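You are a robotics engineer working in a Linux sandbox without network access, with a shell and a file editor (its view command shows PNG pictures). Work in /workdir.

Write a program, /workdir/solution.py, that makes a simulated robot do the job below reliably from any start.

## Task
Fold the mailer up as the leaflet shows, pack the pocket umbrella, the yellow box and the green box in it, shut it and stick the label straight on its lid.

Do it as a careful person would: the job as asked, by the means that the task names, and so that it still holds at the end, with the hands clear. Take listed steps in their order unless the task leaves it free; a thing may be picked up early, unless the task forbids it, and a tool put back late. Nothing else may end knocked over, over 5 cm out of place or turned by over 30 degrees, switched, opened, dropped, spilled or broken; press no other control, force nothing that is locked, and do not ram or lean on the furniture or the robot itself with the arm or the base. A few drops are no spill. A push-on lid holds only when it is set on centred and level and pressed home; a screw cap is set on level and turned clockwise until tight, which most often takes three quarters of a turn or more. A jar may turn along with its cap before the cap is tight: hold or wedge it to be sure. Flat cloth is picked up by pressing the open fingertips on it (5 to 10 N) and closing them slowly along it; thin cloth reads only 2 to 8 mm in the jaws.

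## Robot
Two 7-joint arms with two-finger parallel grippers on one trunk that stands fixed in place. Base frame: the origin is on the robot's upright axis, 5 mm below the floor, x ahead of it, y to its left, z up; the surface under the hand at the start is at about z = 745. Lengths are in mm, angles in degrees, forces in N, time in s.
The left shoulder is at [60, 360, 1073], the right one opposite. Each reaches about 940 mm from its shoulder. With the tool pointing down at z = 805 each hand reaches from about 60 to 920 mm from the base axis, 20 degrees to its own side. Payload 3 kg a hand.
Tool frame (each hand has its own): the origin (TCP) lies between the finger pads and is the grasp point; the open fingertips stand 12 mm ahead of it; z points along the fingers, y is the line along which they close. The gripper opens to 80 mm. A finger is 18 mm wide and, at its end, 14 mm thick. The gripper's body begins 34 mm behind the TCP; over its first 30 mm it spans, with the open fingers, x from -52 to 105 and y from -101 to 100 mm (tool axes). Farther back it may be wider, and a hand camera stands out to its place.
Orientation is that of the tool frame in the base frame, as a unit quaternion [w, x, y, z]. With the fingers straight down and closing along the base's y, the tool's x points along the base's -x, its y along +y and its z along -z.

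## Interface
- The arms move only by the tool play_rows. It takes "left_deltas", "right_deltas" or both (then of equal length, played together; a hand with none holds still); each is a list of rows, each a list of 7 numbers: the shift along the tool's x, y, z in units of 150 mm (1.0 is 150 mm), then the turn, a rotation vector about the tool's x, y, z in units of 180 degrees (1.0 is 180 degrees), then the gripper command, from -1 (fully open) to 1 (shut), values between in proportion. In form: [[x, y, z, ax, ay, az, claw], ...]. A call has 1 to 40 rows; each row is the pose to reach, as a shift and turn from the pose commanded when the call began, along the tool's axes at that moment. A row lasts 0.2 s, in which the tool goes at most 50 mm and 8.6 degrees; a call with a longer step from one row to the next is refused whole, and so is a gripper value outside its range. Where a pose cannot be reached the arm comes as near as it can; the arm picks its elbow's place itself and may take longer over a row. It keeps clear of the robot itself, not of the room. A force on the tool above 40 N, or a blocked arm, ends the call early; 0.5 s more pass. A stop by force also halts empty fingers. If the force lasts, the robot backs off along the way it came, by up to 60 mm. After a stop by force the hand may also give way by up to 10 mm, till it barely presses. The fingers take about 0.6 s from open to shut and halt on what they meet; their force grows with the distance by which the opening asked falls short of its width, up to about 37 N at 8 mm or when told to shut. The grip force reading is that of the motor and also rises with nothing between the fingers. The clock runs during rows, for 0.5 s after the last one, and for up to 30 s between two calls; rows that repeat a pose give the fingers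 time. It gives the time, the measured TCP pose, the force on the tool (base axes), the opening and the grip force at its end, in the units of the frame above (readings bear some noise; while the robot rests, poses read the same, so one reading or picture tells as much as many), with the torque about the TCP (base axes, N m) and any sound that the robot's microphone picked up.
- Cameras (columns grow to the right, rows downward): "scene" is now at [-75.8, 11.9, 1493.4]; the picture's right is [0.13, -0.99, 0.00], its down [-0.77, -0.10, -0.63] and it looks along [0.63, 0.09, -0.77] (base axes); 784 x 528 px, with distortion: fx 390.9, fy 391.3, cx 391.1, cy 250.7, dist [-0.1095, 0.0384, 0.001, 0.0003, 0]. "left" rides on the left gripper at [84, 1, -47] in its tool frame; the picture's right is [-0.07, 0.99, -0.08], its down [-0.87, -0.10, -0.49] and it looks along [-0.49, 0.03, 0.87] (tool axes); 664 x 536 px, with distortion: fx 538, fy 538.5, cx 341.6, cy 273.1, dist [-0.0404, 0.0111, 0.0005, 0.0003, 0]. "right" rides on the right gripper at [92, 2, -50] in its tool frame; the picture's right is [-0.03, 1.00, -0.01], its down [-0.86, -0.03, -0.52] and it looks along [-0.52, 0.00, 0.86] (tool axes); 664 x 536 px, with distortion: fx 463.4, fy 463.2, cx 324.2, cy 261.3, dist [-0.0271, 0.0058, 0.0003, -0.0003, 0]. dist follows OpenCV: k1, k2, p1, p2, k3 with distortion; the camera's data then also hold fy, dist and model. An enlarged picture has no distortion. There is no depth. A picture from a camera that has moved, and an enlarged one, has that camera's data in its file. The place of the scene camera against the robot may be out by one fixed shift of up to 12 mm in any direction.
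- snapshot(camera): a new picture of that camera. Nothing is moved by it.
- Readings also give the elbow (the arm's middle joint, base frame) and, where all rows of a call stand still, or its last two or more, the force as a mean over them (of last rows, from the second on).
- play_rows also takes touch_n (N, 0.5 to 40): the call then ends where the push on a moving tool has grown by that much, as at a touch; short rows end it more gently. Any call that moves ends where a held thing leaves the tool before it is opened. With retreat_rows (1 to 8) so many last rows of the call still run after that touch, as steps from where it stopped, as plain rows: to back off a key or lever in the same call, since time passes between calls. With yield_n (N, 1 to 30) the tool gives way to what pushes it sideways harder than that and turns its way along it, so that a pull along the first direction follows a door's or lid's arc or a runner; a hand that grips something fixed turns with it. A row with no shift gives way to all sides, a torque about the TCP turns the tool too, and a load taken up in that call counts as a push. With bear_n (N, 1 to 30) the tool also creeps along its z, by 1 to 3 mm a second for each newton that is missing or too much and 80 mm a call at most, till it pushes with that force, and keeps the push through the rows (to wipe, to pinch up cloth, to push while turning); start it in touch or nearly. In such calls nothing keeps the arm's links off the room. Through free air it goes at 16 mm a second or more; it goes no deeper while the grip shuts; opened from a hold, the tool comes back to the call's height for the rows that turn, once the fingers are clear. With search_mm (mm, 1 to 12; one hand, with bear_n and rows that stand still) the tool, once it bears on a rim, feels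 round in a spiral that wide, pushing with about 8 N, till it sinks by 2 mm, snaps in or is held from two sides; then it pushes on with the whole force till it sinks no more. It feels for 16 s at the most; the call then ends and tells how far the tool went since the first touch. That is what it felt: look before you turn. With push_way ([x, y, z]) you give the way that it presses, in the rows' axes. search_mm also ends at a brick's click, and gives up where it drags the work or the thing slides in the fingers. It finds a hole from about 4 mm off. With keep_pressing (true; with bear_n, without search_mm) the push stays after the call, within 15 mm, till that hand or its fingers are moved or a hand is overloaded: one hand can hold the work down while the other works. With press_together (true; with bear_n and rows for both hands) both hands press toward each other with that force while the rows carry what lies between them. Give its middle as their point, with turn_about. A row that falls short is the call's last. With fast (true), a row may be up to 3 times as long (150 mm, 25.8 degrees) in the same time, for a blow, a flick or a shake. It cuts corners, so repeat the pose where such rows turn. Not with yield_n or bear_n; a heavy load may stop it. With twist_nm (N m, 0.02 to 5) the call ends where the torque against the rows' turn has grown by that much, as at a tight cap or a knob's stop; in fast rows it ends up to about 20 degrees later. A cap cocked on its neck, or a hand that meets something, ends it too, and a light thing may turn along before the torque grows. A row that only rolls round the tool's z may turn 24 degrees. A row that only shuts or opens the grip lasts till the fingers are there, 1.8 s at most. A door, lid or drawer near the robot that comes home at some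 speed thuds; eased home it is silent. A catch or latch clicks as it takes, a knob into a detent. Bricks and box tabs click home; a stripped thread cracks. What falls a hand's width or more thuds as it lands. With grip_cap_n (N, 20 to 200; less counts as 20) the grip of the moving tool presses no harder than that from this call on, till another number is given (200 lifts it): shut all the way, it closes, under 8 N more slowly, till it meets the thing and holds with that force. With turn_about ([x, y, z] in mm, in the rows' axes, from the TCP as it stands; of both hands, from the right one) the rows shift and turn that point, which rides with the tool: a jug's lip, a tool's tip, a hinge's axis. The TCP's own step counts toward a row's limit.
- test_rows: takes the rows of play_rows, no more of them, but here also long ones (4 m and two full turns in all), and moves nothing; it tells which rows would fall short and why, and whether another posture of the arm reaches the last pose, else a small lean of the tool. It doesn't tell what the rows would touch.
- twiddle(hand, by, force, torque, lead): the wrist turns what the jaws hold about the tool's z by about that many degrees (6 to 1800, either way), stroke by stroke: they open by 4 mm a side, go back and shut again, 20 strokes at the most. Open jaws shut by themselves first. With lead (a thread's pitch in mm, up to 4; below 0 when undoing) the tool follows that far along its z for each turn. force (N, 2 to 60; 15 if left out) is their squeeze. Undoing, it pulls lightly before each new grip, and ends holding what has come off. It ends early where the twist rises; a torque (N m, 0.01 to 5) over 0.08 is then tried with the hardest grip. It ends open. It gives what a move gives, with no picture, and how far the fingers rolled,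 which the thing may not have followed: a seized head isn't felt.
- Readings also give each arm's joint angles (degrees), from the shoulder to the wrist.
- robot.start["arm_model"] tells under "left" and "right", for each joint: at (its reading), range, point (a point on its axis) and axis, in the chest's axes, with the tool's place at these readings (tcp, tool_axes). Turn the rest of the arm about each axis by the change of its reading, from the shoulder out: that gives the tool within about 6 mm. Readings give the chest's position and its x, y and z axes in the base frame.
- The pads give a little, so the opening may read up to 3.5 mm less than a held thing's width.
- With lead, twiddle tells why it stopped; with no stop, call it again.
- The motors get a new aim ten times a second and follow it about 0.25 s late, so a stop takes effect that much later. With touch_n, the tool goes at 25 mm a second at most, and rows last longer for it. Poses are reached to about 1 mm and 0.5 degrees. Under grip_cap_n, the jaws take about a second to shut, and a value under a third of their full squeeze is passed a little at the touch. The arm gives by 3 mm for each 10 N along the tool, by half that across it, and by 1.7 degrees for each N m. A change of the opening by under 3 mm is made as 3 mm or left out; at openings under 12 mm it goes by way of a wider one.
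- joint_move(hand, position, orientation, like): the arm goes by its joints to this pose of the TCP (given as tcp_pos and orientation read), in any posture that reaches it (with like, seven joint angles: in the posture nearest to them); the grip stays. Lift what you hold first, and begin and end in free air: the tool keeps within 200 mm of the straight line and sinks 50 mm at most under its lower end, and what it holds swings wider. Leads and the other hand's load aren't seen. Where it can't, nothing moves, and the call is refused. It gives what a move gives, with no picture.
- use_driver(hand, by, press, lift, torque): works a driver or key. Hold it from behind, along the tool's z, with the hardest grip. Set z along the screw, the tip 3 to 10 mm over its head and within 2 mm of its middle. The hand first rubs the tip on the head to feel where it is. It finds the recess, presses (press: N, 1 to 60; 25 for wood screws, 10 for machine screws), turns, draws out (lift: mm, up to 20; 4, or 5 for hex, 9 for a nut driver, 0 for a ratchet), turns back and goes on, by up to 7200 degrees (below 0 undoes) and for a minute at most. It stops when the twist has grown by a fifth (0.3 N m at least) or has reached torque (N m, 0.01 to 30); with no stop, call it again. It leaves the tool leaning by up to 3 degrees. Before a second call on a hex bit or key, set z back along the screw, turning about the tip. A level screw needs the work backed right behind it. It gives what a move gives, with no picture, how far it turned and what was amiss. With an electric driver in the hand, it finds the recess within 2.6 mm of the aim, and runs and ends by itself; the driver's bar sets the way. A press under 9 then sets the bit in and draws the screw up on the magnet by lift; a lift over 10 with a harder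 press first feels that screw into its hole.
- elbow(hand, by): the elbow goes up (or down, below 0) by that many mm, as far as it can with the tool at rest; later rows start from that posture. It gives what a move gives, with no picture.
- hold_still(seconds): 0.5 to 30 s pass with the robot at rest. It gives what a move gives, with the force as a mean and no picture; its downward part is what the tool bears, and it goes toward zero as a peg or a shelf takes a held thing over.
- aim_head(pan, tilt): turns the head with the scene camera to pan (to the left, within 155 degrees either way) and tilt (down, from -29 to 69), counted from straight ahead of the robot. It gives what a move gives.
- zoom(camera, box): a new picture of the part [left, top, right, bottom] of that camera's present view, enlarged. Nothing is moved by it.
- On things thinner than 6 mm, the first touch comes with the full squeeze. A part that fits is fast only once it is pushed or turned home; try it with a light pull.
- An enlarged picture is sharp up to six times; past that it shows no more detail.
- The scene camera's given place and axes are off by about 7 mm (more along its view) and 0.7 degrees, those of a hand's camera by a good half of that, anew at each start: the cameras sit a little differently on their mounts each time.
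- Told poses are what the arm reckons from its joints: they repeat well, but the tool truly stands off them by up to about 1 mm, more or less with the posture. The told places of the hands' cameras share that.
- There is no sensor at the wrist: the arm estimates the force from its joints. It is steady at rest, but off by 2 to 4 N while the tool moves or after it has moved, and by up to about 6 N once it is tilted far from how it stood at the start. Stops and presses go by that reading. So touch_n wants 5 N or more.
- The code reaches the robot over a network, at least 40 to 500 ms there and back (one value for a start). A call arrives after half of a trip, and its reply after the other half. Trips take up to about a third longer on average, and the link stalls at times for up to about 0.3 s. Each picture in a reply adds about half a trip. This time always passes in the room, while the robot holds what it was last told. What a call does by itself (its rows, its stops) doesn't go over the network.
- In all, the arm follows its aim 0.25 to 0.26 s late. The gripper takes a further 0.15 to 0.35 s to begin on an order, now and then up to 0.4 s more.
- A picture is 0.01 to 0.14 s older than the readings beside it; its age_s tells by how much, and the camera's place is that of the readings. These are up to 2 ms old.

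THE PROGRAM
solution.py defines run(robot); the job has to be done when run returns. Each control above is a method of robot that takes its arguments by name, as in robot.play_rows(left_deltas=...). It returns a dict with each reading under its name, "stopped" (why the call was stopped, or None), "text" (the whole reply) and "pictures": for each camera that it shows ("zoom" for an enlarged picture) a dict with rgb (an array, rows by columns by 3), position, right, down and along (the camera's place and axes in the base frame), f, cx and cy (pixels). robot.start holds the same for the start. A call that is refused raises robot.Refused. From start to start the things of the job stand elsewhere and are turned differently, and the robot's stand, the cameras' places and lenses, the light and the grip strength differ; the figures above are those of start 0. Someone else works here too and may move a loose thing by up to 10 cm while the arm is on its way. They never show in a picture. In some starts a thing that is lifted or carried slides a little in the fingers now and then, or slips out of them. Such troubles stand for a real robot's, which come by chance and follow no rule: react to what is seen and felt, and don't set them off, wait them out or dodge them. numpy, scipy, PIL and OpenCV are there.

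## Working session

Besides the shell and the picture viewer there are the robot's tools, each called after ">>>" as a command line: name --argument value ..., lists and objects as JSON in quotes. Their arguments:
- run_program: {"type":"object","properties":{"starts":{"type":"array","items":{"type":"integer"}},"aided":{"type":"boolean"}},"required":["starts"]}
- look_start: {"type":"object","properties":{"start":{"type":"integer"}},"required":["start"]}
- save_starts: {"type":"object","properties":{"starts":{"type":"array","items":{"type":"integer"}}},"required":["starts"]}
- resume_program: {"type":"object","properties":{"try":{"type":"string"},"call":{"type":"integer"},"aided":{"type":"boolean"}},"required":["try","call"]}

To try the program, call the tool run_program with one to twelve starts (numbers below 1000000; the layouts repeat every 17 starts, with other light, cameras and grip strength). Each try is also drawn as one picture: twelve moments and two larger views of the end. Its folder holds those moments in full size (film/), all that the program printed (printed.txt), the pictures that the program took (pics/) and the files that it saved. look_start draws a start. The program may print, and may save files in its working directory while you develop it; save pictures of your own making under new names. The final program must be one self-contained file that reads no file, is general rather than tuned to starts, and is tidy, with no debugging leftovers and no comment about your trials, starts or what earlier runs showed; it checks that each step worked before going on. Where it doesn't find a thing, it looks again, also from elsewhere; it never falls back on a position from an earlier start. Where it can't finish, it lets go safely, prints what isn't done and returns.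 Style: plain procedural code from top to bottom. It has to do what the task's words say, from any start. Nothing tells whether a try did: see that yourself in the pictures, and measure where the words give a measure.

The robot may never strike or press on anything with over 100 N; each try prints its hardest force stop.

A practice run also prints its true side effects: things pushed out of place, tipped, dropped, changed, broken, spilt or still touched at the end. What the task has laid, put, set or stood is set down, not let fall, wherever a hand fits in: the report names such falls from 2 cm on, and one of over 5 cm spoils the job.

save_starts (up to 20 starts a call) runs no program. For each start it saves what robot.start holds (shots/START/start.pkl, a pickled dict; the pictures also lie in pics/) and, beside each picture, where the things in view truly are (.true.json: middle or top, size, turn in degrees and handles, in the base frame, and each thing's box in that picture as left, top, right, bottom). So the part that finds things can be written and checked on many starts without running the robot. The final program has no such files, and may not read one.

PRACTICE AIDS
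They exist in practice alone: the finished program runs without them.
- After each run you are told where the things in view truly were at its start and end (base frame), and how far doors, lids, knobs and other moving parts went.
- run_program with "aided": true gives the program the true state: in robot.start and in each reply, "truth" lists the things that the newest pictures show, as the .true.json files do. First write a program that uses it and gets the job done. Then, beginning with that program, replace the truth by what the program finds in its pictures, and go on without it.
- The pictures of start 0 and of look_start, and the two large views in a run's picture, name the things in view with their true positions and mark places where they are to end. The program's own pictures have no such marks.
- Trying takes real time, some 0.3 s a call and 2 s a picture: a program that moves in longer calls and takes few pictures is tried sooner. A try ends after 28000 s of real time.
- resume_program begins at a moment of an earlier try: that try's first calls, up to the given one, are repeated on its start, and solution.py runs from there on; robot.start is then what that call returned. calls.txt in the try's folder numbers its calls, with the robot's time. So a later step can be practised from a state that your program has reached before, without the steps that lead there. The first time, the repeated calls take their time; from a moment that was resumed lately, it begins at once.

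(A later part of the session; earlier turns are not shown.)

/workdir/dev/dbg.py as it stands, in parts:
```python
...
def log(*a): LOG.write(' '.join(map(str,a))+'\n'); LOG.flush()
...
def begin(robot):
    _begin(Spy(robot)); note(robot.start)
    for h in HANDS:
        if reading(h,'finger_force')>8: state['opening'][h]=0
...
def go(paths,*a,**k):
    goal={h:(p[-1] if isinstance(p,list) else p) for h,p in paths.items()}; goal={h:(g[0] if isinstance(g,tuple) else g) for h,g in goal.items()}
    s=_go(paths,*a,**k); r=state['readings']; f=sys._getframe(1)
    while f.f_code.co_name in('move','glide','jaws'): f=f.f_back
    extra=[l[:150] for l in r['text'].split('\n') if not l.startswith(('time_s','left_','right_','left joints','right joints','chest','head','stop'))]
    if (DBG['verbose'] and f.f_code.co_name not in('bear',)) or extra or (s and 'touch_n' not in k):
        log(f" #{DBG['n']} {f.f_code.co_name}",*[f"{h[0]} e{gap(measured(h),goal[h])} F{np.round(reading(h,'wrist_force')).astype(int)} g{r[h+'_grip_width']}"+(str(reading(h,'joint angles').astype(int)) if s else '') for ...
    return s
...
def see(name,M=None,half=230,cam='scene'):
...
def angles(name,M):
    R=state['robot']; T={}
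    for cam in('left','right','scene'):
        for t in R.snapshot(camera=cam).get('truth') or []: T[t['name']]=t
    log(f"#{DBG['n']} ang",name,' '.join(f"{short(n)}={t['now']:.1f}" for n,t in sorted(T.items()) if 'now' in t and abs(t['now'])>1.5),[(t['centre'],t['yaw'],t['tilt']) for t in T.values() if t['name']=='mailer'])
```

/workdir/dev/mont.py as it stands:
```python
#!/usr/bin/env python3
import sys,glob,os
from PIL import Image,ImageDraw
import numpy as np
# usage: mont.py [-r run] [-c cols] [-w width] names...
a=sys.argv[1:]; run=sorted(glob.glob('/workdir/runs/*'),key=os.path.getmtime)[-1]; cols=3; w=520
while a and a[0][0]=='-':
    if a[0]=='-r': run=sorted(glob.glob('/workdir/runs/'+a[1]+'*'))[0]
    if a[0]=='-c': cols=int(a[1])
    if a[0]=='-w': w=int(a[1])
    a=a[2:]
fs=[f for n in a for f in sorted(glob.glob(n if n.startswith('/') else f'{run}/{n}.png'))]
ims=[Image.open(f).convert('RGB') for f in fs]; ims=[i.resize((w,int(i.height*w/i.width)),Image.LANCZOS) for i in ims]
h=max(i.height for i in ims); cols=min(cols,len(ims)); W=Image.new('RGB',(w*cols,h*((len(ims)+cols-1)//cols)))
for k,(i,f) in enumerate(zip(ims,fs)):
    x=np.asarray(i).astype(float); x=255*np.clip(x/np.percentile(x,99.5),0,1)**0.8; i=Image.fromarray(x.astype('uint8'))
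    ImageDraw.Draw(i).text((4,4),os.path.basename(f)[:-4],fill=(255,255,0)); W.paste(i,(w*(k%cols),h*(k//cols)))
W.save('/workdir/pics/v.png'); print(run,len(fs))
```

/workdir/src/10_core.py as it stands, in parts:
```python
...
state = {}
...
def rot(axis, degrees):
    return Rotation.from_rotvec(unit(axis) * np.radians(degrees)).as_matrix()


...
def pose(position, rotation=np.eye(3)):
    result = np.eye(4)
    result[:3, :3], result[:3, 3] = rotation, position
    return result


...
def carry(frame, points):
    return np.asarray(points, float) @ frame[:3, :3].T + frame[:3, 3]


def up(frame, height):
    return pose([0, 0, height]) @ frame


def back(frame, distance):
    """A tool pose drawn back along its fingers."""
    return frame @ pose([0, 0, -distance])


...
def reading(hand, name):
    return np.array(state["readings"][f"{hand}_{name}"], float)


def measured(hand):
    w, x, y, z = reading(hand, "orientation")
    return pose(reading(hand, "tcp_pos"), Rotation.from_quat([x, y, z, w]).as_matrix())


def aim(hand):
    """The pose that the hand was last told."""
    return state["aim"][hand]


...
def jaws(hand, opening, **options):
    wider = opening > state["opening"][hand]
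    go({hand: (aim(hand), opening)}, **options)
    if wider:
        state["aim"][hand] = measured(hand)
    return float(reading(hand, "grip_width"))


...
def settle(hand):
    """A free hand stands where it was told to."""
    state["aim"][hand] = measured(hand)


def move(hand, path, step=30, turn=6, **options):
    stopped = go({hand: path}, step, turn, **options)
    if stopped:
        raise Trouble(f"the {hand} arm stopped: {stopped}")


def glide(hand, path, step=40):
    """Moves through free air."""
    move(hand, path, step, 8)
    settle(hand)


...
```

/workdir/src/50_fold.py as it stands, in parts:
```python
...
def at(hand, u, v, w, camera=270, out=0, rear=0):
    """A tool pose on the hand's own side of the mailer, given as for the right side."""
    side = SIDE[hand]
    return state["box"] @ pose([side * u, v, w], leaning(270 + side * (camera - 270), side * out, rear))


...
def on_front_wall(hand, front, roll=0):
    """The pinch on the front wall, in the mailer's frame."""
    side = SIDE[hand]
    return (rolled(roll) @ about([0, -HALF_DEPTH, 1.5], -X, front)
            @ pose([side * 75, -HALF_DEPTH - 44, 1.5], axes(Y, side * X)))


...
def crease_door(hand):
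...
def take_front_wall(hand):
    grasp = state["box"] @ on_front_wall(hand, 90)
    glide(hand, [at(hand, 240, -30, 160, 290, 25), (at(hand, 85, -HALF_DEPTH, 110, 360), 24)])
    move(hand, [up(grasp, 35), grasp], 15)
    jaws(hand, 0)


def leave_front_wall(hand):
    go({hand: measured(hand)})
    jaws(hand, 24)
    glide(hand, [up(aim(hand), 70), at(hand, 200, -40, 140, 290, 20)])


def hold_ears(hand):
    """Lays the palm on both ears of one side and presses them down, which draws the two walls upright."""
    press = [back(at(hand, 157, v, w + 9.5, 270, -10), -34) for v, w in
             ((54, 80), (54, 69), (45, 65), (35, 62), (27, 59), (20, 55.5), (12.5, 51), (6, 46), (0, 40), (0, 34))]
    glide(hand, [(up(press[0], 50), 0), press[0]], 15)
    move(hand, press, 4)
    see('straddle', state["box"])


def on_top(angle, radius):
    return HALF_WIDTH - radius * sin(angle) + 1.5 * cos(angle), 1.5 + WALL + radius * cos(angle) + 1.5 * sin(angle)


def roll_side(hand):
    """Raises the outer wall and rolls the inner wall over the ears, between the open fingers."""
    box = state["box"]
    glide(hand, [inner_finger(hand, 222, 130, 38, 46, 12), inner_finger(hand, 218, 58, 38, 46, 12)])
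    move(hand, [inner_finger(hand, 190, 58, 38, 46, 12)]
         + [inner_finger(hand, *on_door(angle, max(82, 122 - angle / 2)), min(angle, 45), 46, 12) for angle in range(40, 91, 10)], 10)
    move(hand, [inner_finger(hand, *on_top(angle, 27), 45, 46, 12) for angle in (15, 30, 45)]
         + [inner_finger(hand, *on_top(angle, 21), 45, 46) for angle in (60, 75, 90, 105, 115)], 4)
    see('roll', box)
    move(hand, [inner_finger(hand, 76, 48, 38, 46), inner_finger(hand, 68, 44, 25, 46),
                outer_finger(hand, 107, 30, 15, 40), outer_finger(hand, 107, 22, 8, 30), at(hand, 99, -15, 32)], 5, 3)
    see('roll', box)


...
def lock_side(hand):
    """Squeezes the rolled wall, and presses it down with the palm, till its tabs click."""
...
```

>>> resume_program --try "037_start14" --call 76 --aided true

```text
start 14: the program ran to its end; ended at 184 s after 27 calls; force stops 1, the hardest at 40 N; side effects: um box right inner is still touched; um box left front ear is still touched; um box left back ear is still touched; picture: runs/045_start14/film.png
truly, at the start (base frame, mm): mailer middle [429.0, -67.0, 748.0], turned -90.0 degrees; pocket umbrella middle [711.0, 260.0, 760.0], turned 83.0 degrees; mailer inside top [433.0, -67.0, 750.0], turned -90.0 degrees; yellow box middle [376.0, -401.0, 758.0], turned 104.0 degrees; green box middle [483.0, 343.0, 759.0], turned 50.0 degrees; label middle [503.0, -400.0, 822.0], turned -118.0 degrees; mailer right back ear middle [519.0, -194.0, 748.0], turned to 0.0 degrees (shut 90.0, open 0.0); label feeder middle [537.0, -418.0, 784.0], turned -118.0 degrees; mailer right inner wall middle [430.0, -264.0, 748.0], turned to 0.0 degrees (shut 90.0, open 0.0); mailer right wall top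 middle [430.0, -232.0, 748.0], turned to 0.0 degrees (shut 90.0, open 0.0); mailer right lid wing middle [610.0, -180.0, 748.0], turned to 0.0 degrees (shut 90.0, open 0.0); mailer right outer wall middle [430.0, -200.0, 748.0], turned to 0.0 degrees (shut 90.0, open 0.0); mailer back wall middle [520.0, -67.0, 748.0], turned to -0.0 degrees (shut 90.0, open 0.0); mailer right front ear middle [340.0, -195.0, 748.0], turned to -0.0 degrees (shut 90.0, open 0.0); mailer lid middle [609.0, -66.0, 748.0], turned to -0.0 degrees (shut 90.0, open 0.0); mailer left back ear middle [518.0, 60.0, 748.0], turned to 0.0 degrees (shut 90.0, open 0.0)
truly, at the end (base frame, mm): mailer middle [442.0, 92.0, 748.0], turned -84.0 degrees; pocket umbrella middle [711.0, 260.0, 760.0], turned 83.0 degrees; mailer inside top [446.0, 92.0, 750.0], turned -84.0 degrees; yellow box middle [376.0, -401.0, 758.0], turned 104.0 degrees; green box middle [485.0, 358.0, 759.0], turned 44.0 degrees; label middle [504.0, -401.0, 822.0], turned -118.0 degrees; mailer left wall top middle [426.0, 256.0, 748.0], turned to -0.0 degrees (shut 90.0, open 0.0); mailer right wall top middle [452.0, -5.0, 807.0], turned to 77.1 degrees (shut 90.0, open 0.0); mailer left outer wall middle [429.0, 224.0, 748.0], turned to 0.0 degrees (shut 90.0, open 0.0); mailer right outer wall middle [452.0, -10.0, 777.0], turned to 92.1 degrees (shut 90.0, open 0.0); mailer left inner wall middle [422.0, 288.0, 748.0], turned to 0.1 degrees (shut 90.0, open 0.0); mailer right front ear middle [408.0, 0.0, 780.0], turned to 115.6 degrees (shut 90.0, open 0.0); mailer right inner wall middle [449.0, 26.0, 810.0], turned to 4.9 degrees (shut 90.0, open 0.0); mailer left back ear middle [472.0, 201.0, 781.0], turned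 to 77.7 degrees (shut 90.0, open 0.0); mailer left front ear middle [391.0, 192.0, 781.0], turned to 79.5 degrees (shut 90.0, open 0.0); mailer right lid wing middle [539.0, -12.0, 865.0], turned to 0.2 degrees (shut 90.0, open 0.0)
truly, parts that move: mailer right back ear turns from 90 (shut) to 0 (open) degrees: 0 at the start, 0 to 124.9 on the way, 124.9 at the end; mailer right inner wall turns from 90 (shut) to 0 (open) degrees: 0 at the start, 0 to 11.2 on the way, 4.9 at the end; mailer right wall top turns from 90 (shut) to 0 (open) degrees: 0 at the start, 0 to 80.2 on the way, 77.1 at the end; mailer right lid wing turns from 90 (shut) to 0 (open) degrees: 0 at the start, 0 to 0.2 on the way, 0.2 at the end; mailer right outer wall turns from 90 (shut) to 0 (open) degrees: 0 at the start, 0 to 95 on the way, 92.1 at the end; mailer back wall turns from 90 (shut) to 0 (open) degrees: -0 at the start, -0 to -0 on the way, -0 at the end; mailer right front ear turns from 90 (shut) to 0 (open) degrees: -0 at the start, -0 to 139.1 on the way, 115.6 at the end; mailer lid turns from 90 (shut) to 0 (open) degrees: -0 at the start, -0 to -0 on the way, -0 at the end
```

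```bash
cd /workdir && dev/lg && python3 dev/mont.py -c 2 -w 780 '*c' '*free'
```

```text
/workdir/runs/045_start14
 #2 run l e[6.5 1.1] F[-3  2 18] g0.0  
#5 ang held beL=78.4 feL=79.4 beR=85.5 feR=83.9 H1R=31.3 [([440.0, 91.0, 748.0], -85.0, 0)]
 #6 run r e[0.4 0.2] F[-2 -2 -1] g46.1  
 #7 run r e[0.5 0.1] F[-2 -5  1] g46.0  
 #8 run r e[1.3 0.3] F[-5 -6  4] g46.1  
 #9 run r e[3.  0.1] F[ -2 -10   2] g45.6  
#12 ang 60 beL=78.4 feL=79.5 beR=124.9 feR=129.4 H3R=9.4 H1R=94.2 H2R=31.5 [([441.0, 92.0, 748.0], -85.0, 0)]
[ 92.2 -14.4  69.5 124.8 -14.5  37. ]
 #13 run r e[3.4 0.2] F[ -3 -11   6] g46.0  
#16 ang 75 beL=78.3 feL=79.4 feR=139.1 H3R=7.3 H1R=95.0 H2R=39.4 [([441.0, 92.0, 748.0], -85.0, 0)]
[ 90.  -14.5  67.5 122.5 -14.5  34.8]
 #17 run r e[2.2 0.3] F[-4 -8  8] g46.3  
#20 ang 90 beL=78.3 feL=79.4 feR=136.5 H3R=6.8 H1R=94.7 H2R=68.4 [([441.0, 92.0, 748.0], -85.0, 0)]
[ 87.3 -14.5  63.  119.6 -14.4  30.3]
 #21 run r e[3.9 0.5] F[-5 -8 12] g46.7  
#24 ang 105 beL=78.3 feL=79.4 feR=132.4 H3R=4.8 H1R=94.3 H2R=80.1 [([441.0, 92.0, 748.0], -85.0, 0)]
[ 87.  -14.3  60.6 119.3 -14.1  27.8]
#26 pic 01c beL=78 feL=79 feR=132 H3R=5 H1R=94 H2R=80 [([441.0, 92.0, 748.0], -85.0, 0)]
 #27 run r e[27.2 39.3] F[ 1 -3  5] g46.4[ 45  23  -7 134  94  34 -53] stopped in row 5 (right hand): the force on the tool passed its limit at 40 N (t 
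EXC Trouble('the right arm stopped: stopped in row 5 (right hand): the force on the tool passed its limit at 40 N (the readings are from after the stop); the commanded pose is now the measured one') [('run', 449), ('move', 192)]
/workdir/runs/045_start14 1
```

View /workdir/pics/v.png

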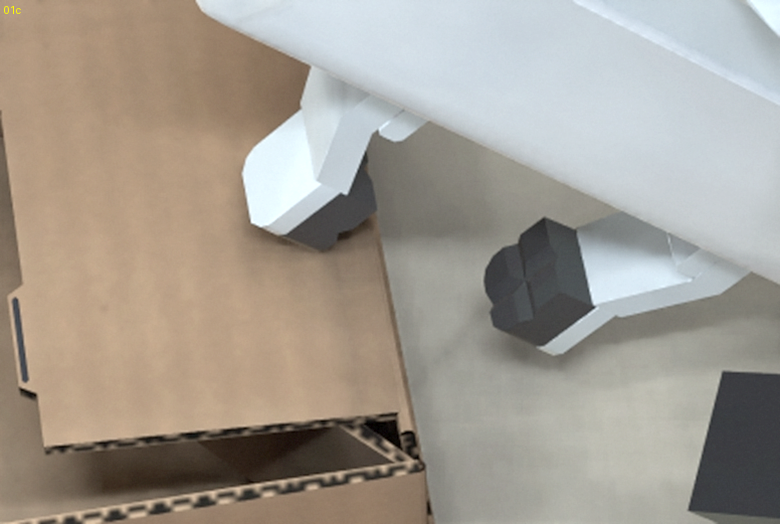

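```bash
cd /workdir && cat > dev/e19.py <<'EOF'
def probe(h,u,v,w0,cam=270):
    DBG['verbose']=False
    glide(h,[at(h,u,v,85,cam),at(h,u,v,w0+12,cam)],20)
    for i in range(16):
        go({h:up(aim(h),-2)},2)
        if measured(h)[2,3]-aim(h)[2,3]>2.0: break
    p=carry(inv(state['box'])@measured(h),[0,0,12]); log('probe',u,v,p,reading(h,'wrist_force'))
    go({h:at(h,u,v,85,cam)}); settle(h)
def run(robot):
    begin(robot); hand='right'
    state['box']=M=box=pose([440,91,747],rot(Z,-85))
    glide(hand,(at(hand,102,-50,100),0))
    probe(hand,70,-64,64)
    for v,w in((-49,62),(-41,62),(-33,62),(-25,60),(-17,60),(-9,58),(0,54),(20,60)): probe(hand,102,v,w)
    angles('a',M)
    probe(hand,140,-95,8)
EOF
dev/mk e19
```

```text
(no output)
```

>>> resume_program --try "037_start14" --call 76 --aided true

```text
start 14: the program ran to its end; ended at 241 s after 67 calls; force stops 0; side effects: um box left front ear is still touched; um box left back ear is still touched; picture: runs/046_start14/film.png
truly, at the start (base frame, mm): mailer middle [429.0, -67.0, 748.0], turned -90.0 degrees; pocket umbrella middle [711.0, 260.0, 760.0], turned 83.0 degrees; mailer inside top [433.0, -67.0, 750.0], turned -90.0 degrees; yellow box middle [376.0, -401.0, 758.0], turned 104.0 degrees; green box middle [483.0, 343.0, 759.0], turned 50.0 degrees; label middle [503.0, -400.0, 822.0], turned -118.0 degrees; mailer right back ear middle [519.0, -194.0, 748.0], turned to 0.0 degrees (shut 90.0, open 0.0); label feeder middle [537.0, -418.0, 784.0], turned -118.0 degrees; mailer right inner wall middle [430.0, -264.0, 748.0], turned to 0.0 degrees (shut 90.0, open 0.0); mailer right wall top middle [430.0, -232.0, 748.0], turned to 0.0 degrees (shut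 90.0, open 0.0); mailer right lid wing middle [610.0, -180.0, 748.0], turned to 0.0 degrees (shut 90.0, open 0.0); mailer right outer wall middle [430.0, -200.0, 748.0], turned to 0.0 degrees (shut 90.0, open 0.0); mailer back wall middle [520.0, -67.0, 748.0], turned to -0.0 degrees (shut 90.0, open 0.0); mailer right front ear middle [340.0, -195.0, 748.0], turned to -0.0 degrees (shut 90.0, open 0.0); mailer lid middle [609.0, -66.0, 748.0], turned to -0.0 degrees (shut 90.0, open 0.0); mailer left back ear middle [518.0, 60.0, 748.0], turned to 0.0 degrees (shut 90.0, open 0.0)
truly, at the end (base frame, mm): mailer middle [440.0, 113.0, 748.0], turned -85.0 degrees; mailer inside top [444.0, 114.0, 750.0], turned -85.0 degrees; yellow box middle [376.0, -401.0, 758.0], turned 104.0 degrees; label middle [504.0, -401.0, 822.0], turned -118.0 degrees; mailer left outer wall middle [427.0, 245.0, 748.0], turned to 0.1 degrees (shut 90.0, open 0.0); mailer left wall top middle [424.0, 277.0, 748.0], turned to 0.8 degrees (shut 90.0, open 0.0); mailer left front ear middle [395.0, 202.0, 776.0], turned to 106.6 degrees (shut 90.0, open 0.0); mailer left inner wall middle [421.0, 309.0, 749.0], turned to 0.0 degrees (shut 90.0, open 0.0); mailer right inner wall middle [451.0, -14.0, 823.0], turned to 10.5 degrees (shut 90.0, open 0.0); mailer right front ear middle [415.0, 9.0, 776.0], turned to 86.0 degrees (shut 90.0, open 0.0); mailer right wall top middle [453.0, -27.0, 795.0], turned to 57.9 degrees (shut 90.0, open 0.0); mailer right outer wall middle [451.0, -9.0, 770.0], turned to 47.9 degrees (shut 90.0, open 0.0); mailer back wall middle [500.0, 119.0, 777.0], turned to 91.4 degrees (shut 90.0, open 0.0); mailer front wall middle [378.0, 107.0, 777.0], turned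 to 89.2 degrees (shut 90.0, open 0.0); mailer right back ear middle [482.0, 16.0, 775.0], turned to 87.9 degrees (shut 90.0, open 0.0); mailer right lid wing middle [510.0, 6.0, 868.0], turned to -1.3 degrees (shut 90.0, open 0.0)
truly, parts that move: mailer right back ear turns from 90 (shut) to 0 (open) degrees: 0 at the start, 0 to 89.6 on the way, 87.9 at the end; mailer right inner wall turns from 90 (shut) to 0 (open) degrees: 0 at the start, 0 to 24.8 on the way, 10.5 at the end; mailer right wall top turns from 90 (shut) to 0 (open) degrees: 0 at the start, 0 to 98.8 on the way, 57.9 at the end; mailer right lid wing turns from 90 (shut) to 0 (open) degrees: 0 at the start, -6.4 to 0 on the way, -1.3 at the end; mailer right outer wall turns from 90 (shut) to 0 (open) degrees: 0 at the start, 0 to 89.4 on the way, 47.9 at the end; mailer back wall turns from 90 (shut) to 0 (open) degrees: -0 at the start, -0 to 91.4 on the way, 91.4 at the end; mailer right front ear turns from 90 (shut) to 0 (open) degrees: -0 at the start, -0 to 89.5 on the way, 86 at the end; mailer lid turns from 90 (shut) to 0 (open) degrees: -0 at the start, -8.4 to -0 on the way, -1 at the end
```

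```bash
cd /workdir && dev/lg
```

```text
/workdir/runs/046_start14
 #2 run r e[0.3 0.2] F[ 1 -1 -1] g0.0  
probe 70 -64 [ 68.6 -62.   63.4] [ 1.8 -1.   8.8]
probe 102 -49 [101.7 -49.1  41.6] [ 1.4 -2.3  5.7]
probe 102 -41 [101.9 -40.   57.7] [-1.3 -2.   8.4]
probe 102 -33 [101.  -32.9  57.4] [-1.  -3.   7.3]
probe 102 -25 [101.3 -25.   57.3] [-0.2 -3.8  6.9]
probe 102 -17 [101.2 -15.5  57.2] [-0.5 -1.8  6.6]
probe 102 -9 [102.1  -8.2  56.7] [-2.9 -2.1 10.1]
probe 102 0 [100.4   0.   56.3] [-5.8 -2.9 16.3]
probe 102 20 [101.4  20.8  56.8] [-3.1 -1.3  8.6]
#60 ang a b=91.1 f=89.0 beL=102.5 feL=106.0 lid=-8.4 beR=88.0 feR=86.6 H3R=13.4 wR=-5.4 H1R=54.7 H2R=75.3 [([440.0, 113.0, 748.0], -85.0, 0)]
probe 140 -95 [139.5 -95.6   0.3] [-0.5 -1.3  2.6]
```

>>> resume_program --try "037_start14" --call 75 --aided true

```text
start 14: the program ran to its end; ended at 250 s after 78 calls; force stops 0; side effects: um box left front ear is still touched; um box left back ear is still touched; picture: runs/047_start14/film.png
truly, at the start (base frame, mm): mailer middle [429.0, -67.0, 748.0], turned -90.0 degrees; pocket umbrella middle [711.0, 260.0, 760.0], turned 83.0 degrees; mailer inside top [433.0, -67.0, 750.0], turned -90.0 degrees; yellow box middle [376.0, -401.0, 758.0], turned 104.0 degrees; green box middle [483.0, 343.0, 759.0], turned 50.0 degrees; label middle [503.0, -400.0, 822.0], turned -118.0 degrees; mailer right back ear middle [519.0, -194.0, 748.0], turned to 0.0 degrees (shut 90.0, open 0.0); label feeder middle [537.0, -418.0, 784.0], turned -118.0 degrees; mailer right inner wall middle [430.0, -264.0, 748.0], turned to 0.0 degrees (shut 90.0, open 0.0); mailer right wall top middle [430.0, -232.0, 748.0], turned to 0.0 degrees (shut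 90.0, open 0.0); mailer right lid wing middle [610.0, -180.0, 748.0], turned to 0.0 degrees (shut 90.0, open 0.0); mailer right outer wall middle [430.0, -200.0, 748.0], turned to 0.0 degrees (shut 90.0, open 0.0); mailer back wall middle [520.0, -67.0, 748.0], turned to -0.0 degrees (shut 90.0, open 0.0); mailer right front ear middle [340.0, -195.0, 748.0], turned to -0.0 degrees (shut 90.0, open 0.0); mailer lid middle [609.0, -66.0, 748.0], turned to -0.0 degrees (shut 90.0, open 0.0); mailer left back ear middle [518.0, 60.0, 748.0], turned to 0.0 degrees (shut 90.0, open 0.0)
truly, at the end (base frame, mm): mailer middle [447.0, 90.0, 748.0], turned -82.0 degrees; pocket umbrella middle [711.0, 260.0, 760.0], turned 83.0 degrees; mailer inside top [451.0, 90.0, 750.0], turned -82.0 degrees; yellow box middle [376.0, -401.0, 758.0], turned 104.0 degrees; green box middle [485.0, 357.0, 759.0], turned 45.0 degrees; label middle [504.0, -401.0, 822.0], turned -118.0 degrees; mailer left wall top middle [423.0, 253.0, 748.0], turned to 0.9 degrees (shut 90.0, open 0.0); mailer left outer wall middle [428.0, 221.0, 748.0], turned to 0.1 degrees (shut 90.0, open 0.0); mailer left inner wall middle [418.0, 284.0, 749.0], turned to 0.0 degrees (shut 90.0, open 0.0); mailer left back ear middle [465.0, 197.0, 775.0], turned to 81.7 degrees (shut 90.0, open 0.0); mailer left front ear middle [398.0, 188.0, 775.0], turned to 80.9 degrees (shut 90.0, open 0.0); mailer right front ear middle [429.0, -15.0, 775.0], turned to 87.0 degrees (shut 90.0, open 0.0); mailer right wall top middle [470.0, -65.0, 780.0], turned to 1.1 degrees (shut 90.0, open 0.0); mailer left lid wing middle [489.0, 211.0, 867.0], turned to -1.4 degrees (shut 90.0, open 0.0); mailer right inner wall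 middle [474.0, -91.0, 798.0], turned to 1.2 degrees (shut 90.0, open 0.0); mailer right outer wall middle [466.0, -37.0, 763.0], turned to 31.1 degrees (shut 90.0, open 0.0)
truly, parts that move: mailer right back ear turns from 90 (shut) to 0 (open) degrees: 0 at the start, 0 to 87.9 on the way, 87.9 at the end; mailer right inner wall turns from 90 (shut) to 0 (open) degrees: 0 at the start, 0 to 1.3 on the way, 1.2 at the end; mailer right wall top turns from 90 (shut) to 0 (open) degrees: 0 at the start, 0 to 1.2 on the way, 1.1 at the end; mailer right lid wing turns from 90 (shut) to 0 (open) degrees: 0 at the start, 0 to 0.2 on the way, 0 at the end; mailer right outer wall turns from 90 (shut) to 0 (open) degrees: 0 at the start, 0 to 32.1 on the way, 31.1 at the end; mailer back wall turns from 90 (shut) to 0 (open) degrees: -0 at the start, -0 to 92.2 on the way, 92.2 at the end; mailer right front ear turns from 90 (shut) to 0 (open) degrees: -0 at the start, -0 to 90.4 on the way, 87 at the end; mailer lid turns from 90 (shut) to 0 (open) degrees: -0 at the start, -0 to -0 on the way, -0 at the end
```

```bash
cd /workdir && dev/lg
```

```text
/workdir/runs/047_start14
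 #2 run r e[0.9 0.6] F[ 1 -1  0] g0.0  
probe 70 -64 [ 70.  -64.2  59.1] [-0.6 -1.9  5.6]
probe 102 -49 [102.  -48.6  56.9] [-1.4 -0.8  4.5]
probe 102 -41 [101.2 -40.6  56.1] [-0.3 -1.5  6.5]
probe 102 -33 [101.9 -33.2  55.5] [-1.8 -1.8  7.4]
probe 102 -25 [101.5 -25.1  54.5] [-0.4 -1.4  5.1]
probe 102 -17 [101.8 -16.5  52.9] [-0.4 -0.9  5.4]
probe 102 -9 [100.9  -8.5  48.4] [ 1.2 -1.2  5. ]
probe 102 0 [101.8   0.7  42.9] [ 0.2 -1.4  5.5]
probe 102 20 [102.2  20.3  47.6] [-4.  -2.2  7.6]
#70 ang a beL=81.9 feL=81.1 beR=87.9 feR=87.0 H1R=31.1 [([447.0, 90.0, 749.0], -82.0, 0)]
probe 140 -95 [140.2 -95.3   0. ] [-0.5 -4.4  7.5]
```

```bash
cd /workdir
cat > dev/e18.py <<'EOF'
def run(robot):
    begin(robot); hand='right'
    state['box']=M=box=pose([440,91,747],rot(Z,-85))
    state['aim']['left']=back(at('left', 157, 0, 43.5, 270, -10), -34); state['aim']['left'][1,3]-=1
    roll_side('right'); jaws('right',13)
    glide('left',[up(aim('left'),70),at('left',230,-30,160,290,25)],15); see('free',M)
    log(lock_side('right')); see('free',M)
    take_front_wall('right'); see('held',M)
    crease_door('left'); see('door',M)
    roll_side('left'); log(lock_side('left')); see('free',M)
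    leave_front_wall('right'); see('free',M)
EOF
sed -i 's/on_top(angle, 27)/on_top(angle, 25)/; s/on_top(angle, 21), 45, 46) for angle in (60, 75, 90, 105, 115)/on_top(angle, 18), 45, 46) for angle in (60, 75, 90, 105)/; s/on_front_wall(hand, 90)/on_front_wall(hand, 88)/' src/50_fold.py
dev/mk e18
```

```text
(no output)
```

>>> resume_program --try "037_start14" --call 75 --aided true

```text
start 14: the program ran to its end; ended at 196 s after 23 calls; force stops 0; side effects: um box right side is still touched; um box right inner is still touched; picture: runs/048_start14/film.png
truly, at the start (base frame, mm): mailer middle [429.0, -67.0, 748.0], turned -90.0 degrees; pocket umbrella middle [711.0, 260.0, 760.0], turned 83.0 degrees; mailer inside top [433.0, -67.0, 750.0], turned -90.0 degrees; yellow box middle [376.0, -401.0, 758.0], turned 104.0 degrees; green box middle [483.0, 343.0, 759.0], turned 50.0 degrees; label middle [503.0, -400.0, 822.0], turned -118.0 degrees; mailer right back ear middle [519.0, -194.0, 748.0], turned to 0.0 degrees (shut 90.0, open 0.0); label feeder middle [537.0, -418.0, 784.0], turned -118.0 degrees; mailer right inner wall middle [430.0, -264.0, 748.0], turned to 0.0 degrees (shut 90.0, open 0.0); mailer right wall top middle [430.0, -232.0, 748.0], turned to 0.0 degrees (shut 90.0, open 0.0); mailer right lid wing middle [610.0, -180.0, 748.0], turned to 0.0 degrees (shut 90.0, open 0.0); mailer right outer wall middle [430.0, -200.0, 748.0], turned to 0.0 degrees (shut 90.0, open 0.0); mailer back wall middle [520.0, -67.0, 748.0], turned to -0.0 degrees (shut 90.0, open 0.0); mailer right front ear middle [340.0, -195.0, 748.0], turned to -0.0 degrees (shut 90.0, open 0.0); mailer lid middle [609.0, -66.0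, 748.0], turned to -0.0 degrees (shut 90.0, open 0.0); mailer left back ear middle [518.0, 60.0, 748.0], turned to 0.0 degrees (shut 90.0, open 0.0)
truly, at the end (base frame, mm): mailer middle [442.0, 91.0, 750.0], turned -85.0 degrees; pocket umbrella middle [711.0, 260.0, 760.0], turned 83.0 degrees; yellow box middle [376.0, -401.0, 758.0], turned 104.0 degrees; green box middle [485.0, 359.0, 759.0], turned 44.0 degrees; mailer right outer wall middle [451.0, -12.0, 780.0], turned to 89.9 degrees (shut 90.0, open 0.0); mailer right inner wall middle [450.0, -4.0, 783.0], turned to 111.2 degrees (shut 90.0, open 0.0); mailer right front ear middle [413.0, -12.0, 782.0], turned to 89.6 degrees (shut 90.0, open 0.0); mailer front wall middle [377.0, 86.0, 779.0], turned to 82.9 degrees (shut 90.0, open 0.0); mailer back wall middle [507.0, 97.0, 778.0], turned to 83.0 degrees (shut 90.0, open 0.0); mailer lid middle [520.0, 98.0, 866.0], turned to -1.0 degrees (shut 90.0, open 0.0); mailer left inner wall middle [426.0, 287.0, 749.0], turned to 0.0 degrees (shut 90.0, open 0.0); mailer left lid wing middle [511.0, 211.0, 867.0], turned to -1.4 degrees (shut 90.0, open 0.0); mailer left wall top middle [429.0, 255.0, 749.0], turned to 0.7 degrees (shut 90.0, open 0.0); mailer left front ear middle [396.0, 191.0, 780.0], turned to 82.4 degrees (shut 90.0, open 0.0); mailer left outer wall middle [431.0, 223.0, 749.0], turned to 0.2 degrees (shut 90.0, open 0.0); mailer left back ear middle [472.0, 197.0, 780.0], turned to 83.6 degrees (shut 90.0, open 0.0)
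truly, parts that move: mailer right back ear turns from 90 (shut) to 0 (open) degrees: 0 at the start, 0 to 91.1 on the way, 89.6 at the end; mailer right inner wall turns from 90 (shut) to 0 (open) degrees: 0 at the start, 0 to 115.8 on the way, 111.2 at the end; mailer right wall top turns from 90 (shut) to 0 (open) degrees: 0 at the start, 0 to 70.5 on the way, 65.7 at the end; mailer right lid wing turns from 90 (shut) to 0 (open) degrees: 0 at the start, -1.3 to 0.2 on the way, -1.3 at the end; mailer right outer wall turns from 90 (shut) to 0 (open) degrees: 0 at the start, 0 to 90.5 on the way, 89.9 at the end; mailer back wall turns from 90 (shut) to 0 (open) degrees: -0 at the start, -0 to 92.2 on the way, 83 at the end; mailer right front ear turns from 90 (shut) to 0 (open) degrees: -0 at the start, -0 to 90.9 on the way, 89.6 at the end; mailer lid turns from 90 (shut) to 0 (open) degrees: -0 at the start, -1.2 to -0 on the way, -1 at the end
```

```bash
cd /workdir && dev/lg && python3 dev/mont.py -c 4 -w 390 '[0-9]*'
```

```text
/workdir/runs/048_start14
 #2 roll_side r e[0.3 0.3] F[-1 -3  0] g46.1  
 #3 roll_side r e[0.8 0.3] F[-2 -6 -1] g45.8  
 #4 roll_side r e[7.2 1.1] F[ -5 -12  16] g46.9  
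#6 pic 01roll beL=87 feL=88 beR=90 feR=90 H3R=13 H1R=90 H2R=69 [([441.0, 94.0, 748.0], -85.0, 0)]
 #7 roll_side r e[0.6 0.5] F[0 0 0] g30.5  
#8 pic 02roll beL=87 feL=88 beR=90 feR=90 H3R=96 H1R=90 H2R=70 [([441.0, 94.0, 748.0], -85.0, 0)]
 #9 run r e[0.9 0.5] F[ 0  1 -1] g12.8  
 #10 run l e[0.3 0.3] F[ 2  0 -1] g0.0  
#11 pic 03free b=83 f=83 beR=90 feR=90 H3R=107 H1R=90 H2R=68 [([442.0, 91.0, 748.0], -85.0, 0)]
 #12 lock_side r e[0.5 0.2] F[ 1 -2 -1] g9.2  
#13 pic 04shut b=83 f=83 beR=90 feR=90 H3R=112 H1R=90 H2R=68 [([442.0, 93.0, 748.0], -85.0, 0)]
 #14 lock_side r e[0.6 0.2] F[ 1 -1 -1] g11.9  
 #15 lock_side r e[7.1 0.5] F[-1 -5 17] g12.4  
#16 pic 05lock b=83 f=83 beR=90 feR=90 H3R=110 H1R=90 H2R=65 [([442.0, 91.0, 748.0], -85.0, 0)]
 #17 lock_side r e[0.5 0.2] F[ 0 -1 -1] g11.8  
 #18 lock_side r e[0.7 0.4] F[ 0 -1 -1] g9.2  
#19 pic 06shut b=83 f=83 beR=90 feR=90 H3R=114 H1R=90 H2R=66 [([441.0, 92.0, 750.0], -85.0, 1)]
 #20 lock_side r e[0.4 0.3] F[ 1 -1 -1] g11.6  
 #21 lock_side r e[10.1  0.5] F[-7 -8 25] g12.4  
#22 pic 07lock b=83 f=83 beR=90 feR=90 H3R=110 H1R=90 H2R=66 [([442.0, 91.0, 748.0], -85.0, 0)]
 #23 lock_side r e[0.7 0.3] F[ 0 -2 -2] g11.5  
EXC Trouble('the tabs did not click') [('run', 443), ('lock_side', 368)]
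/workdir/runs/048_start14 7
```

View /workdir/pics/v.png

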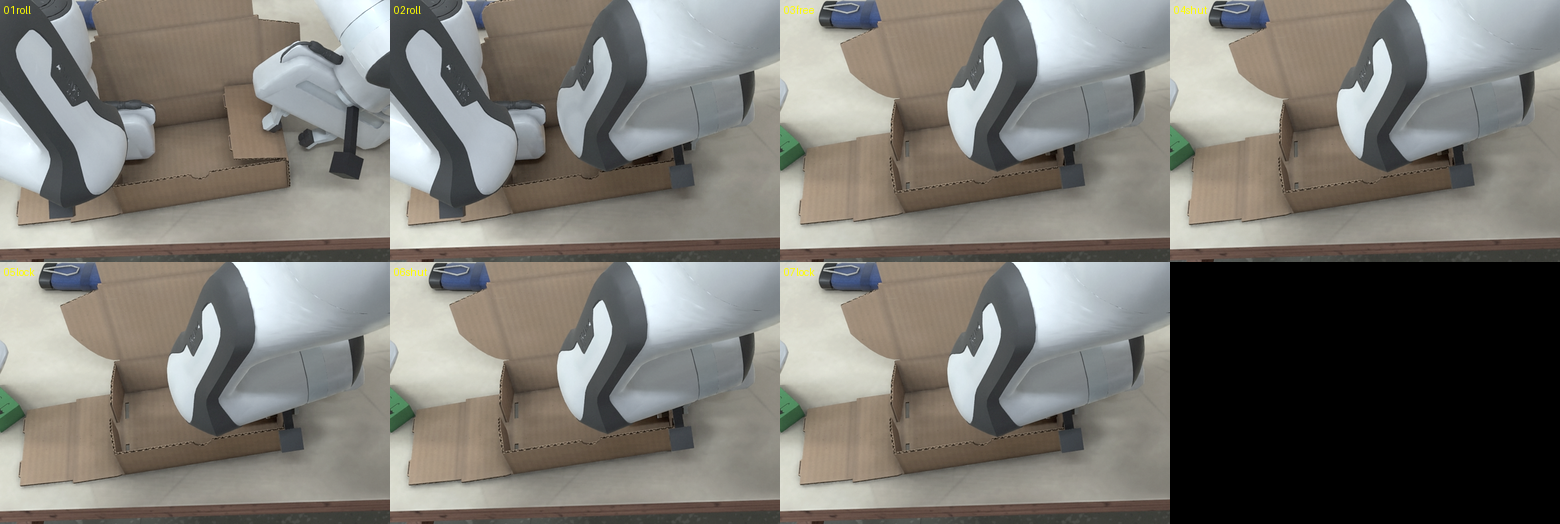

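```bash
cd /workdir
python3 - <<'EOF'
s=open('src/50_fold.py').read()
i=s.index('def hold_ears'); j=s.index('def on_top')
s=s[:i]+'''def hold_ears(hand):
    """Drags the back ear forward with the palm till it lies on both ears, which keeps the two walls up."""
    press = [back(at(hand, 121.5, v - 46, w, 383), -34) for v, w in
             ((42, 75), (42, 64), (34, 62), (26, 60), (16, 57), (8, 53.5), (0, 53), (0, 48))]
    glide(hand, [(up(press[0], 50), 0), press[0]], 15)
    for p in press[1:]:
        move(hand, p, 4)
        see('straddle', state["box"]); log(carry(inv(state["box"])@measured(hand),[[0,50,-34],[0,-50,-34]]).ravel())


'''+s[j:]
open('src/50_fold.py','w').write(s)
EOF
cat > dev/e18.py <<'EOF'
def run(robot):
    begin(robot)
    state['box']=M=pose([440,90,747],rot(Z,-85))
    move('right',M@on_front_wall('right',89)); glide('left',up(aim('left'),50))
    hold_ears('left')
    leave_front_wall('right'); see('free',M)
    roll_side('right'); log(lock_side('right')); see('free',M)
    glide('left',[up(aim('left'),70),at('left',230,-30,160,290,25)],15); see('free',M)
    take_front_wall('right'); see('held',M)
    crease_door('left'); see('door',M)
    roll_side('left'); log(lock_side('left')); see('free',M)
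    leave_front_wall('right'); see('free',M)
EOF
sed -i "s/={t\['now'\]:.0f}\" for t in sorted/={t['now']:.1f}\" for t in sorted/" dev/dbg.py
dev/mk e18
```

```text
(no output)
```

>>> resume_program --try "035_start14" --call 65 --aided true

```text
start 14: the program ran to its end; ended at 200 s after 41 calls; force stops 1, the hardest at 62 N; side effects: um box right side is still touched; um box right inner is still touched; um box left front ear is still touched; picture: runs/049_start14/film.png
truly, at the start (base frame, mm): mailer middle [429.0, -67.0, 748.0], turned -90.0 degrees; pocket umbrella middle [711.0, 260.0, 760.0], turned 83.0 degrees; mailer inside top [433.0, -67.0, 750.0], turned -90.0 degrees; yellow box middle [376.0, -401.0, 758.0], turned 104.0 degrees; green box middle [483.0, 343.0, 759.0], turned 50.0 degrees; label middle [503.0, -400.0, 822.0], turned -118.0 degrees; mailer right back ear middle [519.0, -194.0, 748.0], turned to 0.0 degrees (shut 90.0, open 0.0); label feeder middle [537.0, -418.0, 784.0], turned -118.0 degrees; mailer right inner wall middle [430.0, -264.0, 748.0], turned to 0.0 degrees (shut 90.0, open 0.0); mailer right wall top middle [430.0, -232.0, 748.0], turned to 0.0 degrees (shut 90.0, open 0.0); mailer right lid wing middle [610.0, -180.0, 748.0], turned to 0.0 degrees (shut 90.0, open 0.0); mailer right outer wall middle [430.0, -200.0, 748.0], turned to 0.0 degrees (shut 90.0, open 0.0); mailer back wall middle [520.0, -67.0, 748.0], turned to -0.0 degrees (shut 90.0, open 0.0); mailer right front ear middle [340.0, -195.0, 748.0], turned to -0.0 degrees (shut 90.0, open 0.0); mailer lid middle [609.0, -66.0, 748.0], turned to -0.0 degrees (shut 90.0, open 0.0); mailer left back ear middle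 [518.0, 60.0, 748.0], turned to 0.0 degrees (shut 90.0, open 0.0)
truly, at the end (base frame, mm): mailer middle [440.0, 90.0, 750.0], turned -85.0 degrees; pocket umbrella middle [711.0, 260.0, 760.0], turned 83.0 degrees; mailer inside top [444.0, 90.0, 751.0], turned -85.0 degrees; yellow box middle [376.0, -401.0, 758.0], turned 104.0 degrees; mailer right outer wall middle [450.0, -13.0, 780.0], turned to 90.0 degrees (shut 90.0, open 0.0); mailer right inner wall middle [449.0, -4.0, 782.0], turned to 106.1 degrees (shut 90.0, open 0.0); mailer right front ear middle [412.0, -13.0, 782.0], turned to 89.6 degrees (shut 90.0, open 0.0); mailer left front ear middle [394.0, 183.0, 780.0], turned to 96.6 degrees (shut 90.0, open 0.0); mailer left outer wall middle [428.0, 222.0, 749.0], turned to 0.5 degrees (shut 90.0, open 0.0); mailer right back ear middle [487.0, -6.0, 781.0], turned to 89.6 degrees (shut 90.0, open 0.0); mailer left wall top middle [425.0, 254.0, 749.0], turned to 0.8 degrees (shut 90.0, open 0.0); mailer left back ear middle [469.0, 199.0, 779.0], turned to 77.7 degrees (shut 90.0, open 0.0); mailer left inner wall middle [422.0, 285.0, 749.0], turned to 0.0 degrees (shut 90.0, open 0.0); mailer front wall middle [376.0, 84.0, 778.0], turned to 83.0 degrees (shut 90.0, open 0.0); mailer back wall middle [505.0, 96.0, 778.0], turned to 83.1 degrees (shut 90.0, open 0.0); mailer left lid wing middle [507.0, 211.0, 866.0], turned to 0.2 degrees (shut 90.0, open 0.0)
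truly, parts that move: mailer right back ear turns from 90 (shut) to 0 (open) degrees: 0 at the start, 0 to 91.7 on the way, 89.6 at the end; mailer right inner wall turns from 90 (shut) to 0 (open) degrees: 0 at the start, 0 to 106.1 on the way, 106.1 at the end; mailer right wall top turns from 90 (shut) to 0 (open) degrees: 0 at the start, 0 to 99.2 on the way, 68.6 at the end; mailer right lid wing turns from 90 (shut) to 0 (open) degrees: 0 at the start, 0 to 0.2 on the way, 0.2 at the end; mailer right outer wall turns from 90 (shut) to 0 (open) degrees: 0 at the start, 0 to 90.5 on the way, 90 at the end; mailer back wall turns from 90 (shut) to 0 (open) degrees: -0 at the start, -0 to 87.1 on the way, 83.1 at the end; mailer right front ear turns from 90 (shut) to 0 (open) degrees: -0 at the start, -0 to 92.3 on the way, 89.6 at the end; mailer lid turns from 90 (shut) to 0 (open) degrees: -0 at the start, -0 to -0 on the way, -0 at the end
```

```bash
cd /workdir && dev/lg && python3 dev/mont.py -c 5 -w 312 '[0-9]*'
```

```text
/workdir/runs/049_start14
 #2 run r e[0.5 0.2] F[1 0 0] g2.8  
 #3 run l e[0.2 0.2] F[ 1  1 -2] g35.8  
 #4 hold_ears l e[0.4 0.3] F[ 0 -1 -1] g0.0  
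 #5 hold_ears l e[3.4 0.7] F[-1  1  7] g0.0  
#7 pic 01straddle f=88.2 beL=86.0 feL=85.0 feR=83.8 H1R=31.4 [([440.0, 92.0, 748.0], -85.0, 0)]
[-101.2   43.    67.6 -140.5  -48.9   66.4]
 #8 hold_ears l e[2.1 0.4] F[0 1 4] g0.0  
#9 pic 02straddle b=59.7 f=88.2 beL=85.5 feL=85.3 feR=83.8 H1R=31.4 [([440.0, 92.0, 748.0], -85.0, 0)]
[-101.7   34.1   64.5 -141.   -57.9   63.7]
 #10 hold_ears l e[2.8 0.4] F[2 0 4] g0.0  
#11 pic 03straddle b=66.0 f=88.3 beL=85.8 feL=88.7 feR=83.8 H1R=31.4 [([440.0, 91.0, 748.0], -85.0, 0)]
[-101.4   27.2   62.7 -140.7  -64.7   61.9]
 #12 hold_ears l e[3.2 0.7] F[1 1 4] g0.0  
#13 pic 04straddle f=88.4 beL=85.0 feL=89.9 feR=83.8 H1R=31.4 [([440.0, 91.0, 748.0], -85.0, 0)]
[-101.6   16.9   60.5 -140.9  -75.1   59.3]
 #14 hold_ears l e[2.7 0.9] F[-1  0  6] g0.0  
#15 pic 05straddle f=88.4 beL=84.9 feL=91.1 feR=83.8 H1R=31.4 [([440.0, 91.0, 748.0], -85.0, 0)]
[-101.8    8.    56.9 -140.8  -84.    55.3]
 #16 hold_ears l e[3.3 0.4] F[3 1 4] g0.0  
#17 pic 06straddle b=87.1 f=88.5 beL=84.4 feL=91.5 feR=83.8 H1R=31.4 [([440.0, 91.0, 748.0], -85.0, 0)]
[-101.7    2.2   55.5 -140.4  -89.9   55.1]
 #18 hold_ears l e[7.5 0.9] F[ 2  0 13] g0.0  
#19 pic 07straddle b=86.6 f=89.0 beL=84.7 feL=91.9 feR=83.8 H1R=31.4 [([440.0, 91.0, 748.0], -85.0, 0)]
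[-101.7    2.7   55.5 -140.4  -89.5   54.1]
 #20 leave_front_wall r e[0.1 0.3] F[ 1  0 -2] g2.8  
 #21 leave_front_wall r e[0.2 0.3] F[ 0  0 -1] g23.8  
 #22 leave_front_wall r e[0.9 0.1] F[ 0 -2 -2] g23.8  
#23 pic 08free f=89.3 beL=84.6 feL=91.9 feR=83.8 H1R=31.4 [([439.0, 91.0, 748.0], -85.0, 0)]
 #24 roll_side r e[1.2 0.4] F[-2 -4  0] g45.6  
 #25 roll_side r e[0.8 0.2] F[ 0 -5 -1] g45.5  
 #26 roll_side r e[2.4 0.2] F[-1 -3  6] g46.0  
#27 pic 09roll f=89.3 beL=86.7 feL=94.8 feR=91.9 H3R=7.0 H1R=90.5 H2R=94.1 [([440.0, 93.0, 748.0], -84.0, 0)]
 #28 roll_side r e[6.1 1. ] F[-1  8  7] g31.4  
#29 pic 10roll b=86.1 f=89.3 beL=86.4 feL=94.8 feR=89.7 H3R=59.2 H1R=90.1 H2R=99.2 [([440.0, 93.0, 748.0], -84.0, 0)]
 #30 lock_side r e[4.8 0.9] F[-1  5  5] g21.1  
#31 pic 11shut b=86.2 f=88.8 beL=82.5 feL=90.4 feR=89.5 H3R=66.7 H1R=89.0 H2R=94.8 [([440.0, 89.0, 748.0], -84.0, 0)]
 #32 lock_side r e[4.9 1.6] F[ 0 -2 -1] g20.2  
 #33 lock_side r e[12.5  0.2] F[-9  4 34] g20.8  
#34 pic 12lock b=86.3 f=88.8 beL=82.2 feL=90.2 feR=89.5 H3R=72.1 H1R=88.9 H2R=91.0 [([440.0, 89.0, 748.0], -84.0, 0)]
 #35 lock_side r e[2.6 0.4] F[-3  8  9] g20.2  
 #36 lock_side r e[2.6 0.4] F[-3  7  9] g20.0  
#37 pic 13shut b=85.8 f=88.6 beL=81.1 feL=88.5 feR=89.5 H3R=77.3 H1R=88.9 H2R=87.4 [([441.0, 88.0, 748.0], -84.0, 0)]
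 #38 lock_side r e[3.4 0.5] F[-1 -2 -1] g17.6  
 #39 lock_side r e[9.4 0.6] F[ 0  0 -3] g14.2[ 76  31 -28 131  36  24  12] stopped in row 9 (right hand): the force on the tool passed its limit at 62 N (t 
#40 pic 14lock b=83.0 f=83.1 beL=80.5 feL=91.1 feR=89.6 H3R=102.4 H1R=89.4 H2R=71.4 [([440.0, 89.0, 748.0], -85.0, 0)]
 #41 lock_side r e[1.2 0.5] F[-1  0 -3] g13.3[ 76  31 -28 130  35  25  12] stopped in row 2 (right hand): the held thing left the tool; the commanded pose  
EXC Trouble('the tabs did not click') [('run', 444), ('lock_side', 369)]
/workdir/runs/049_start14 14
```

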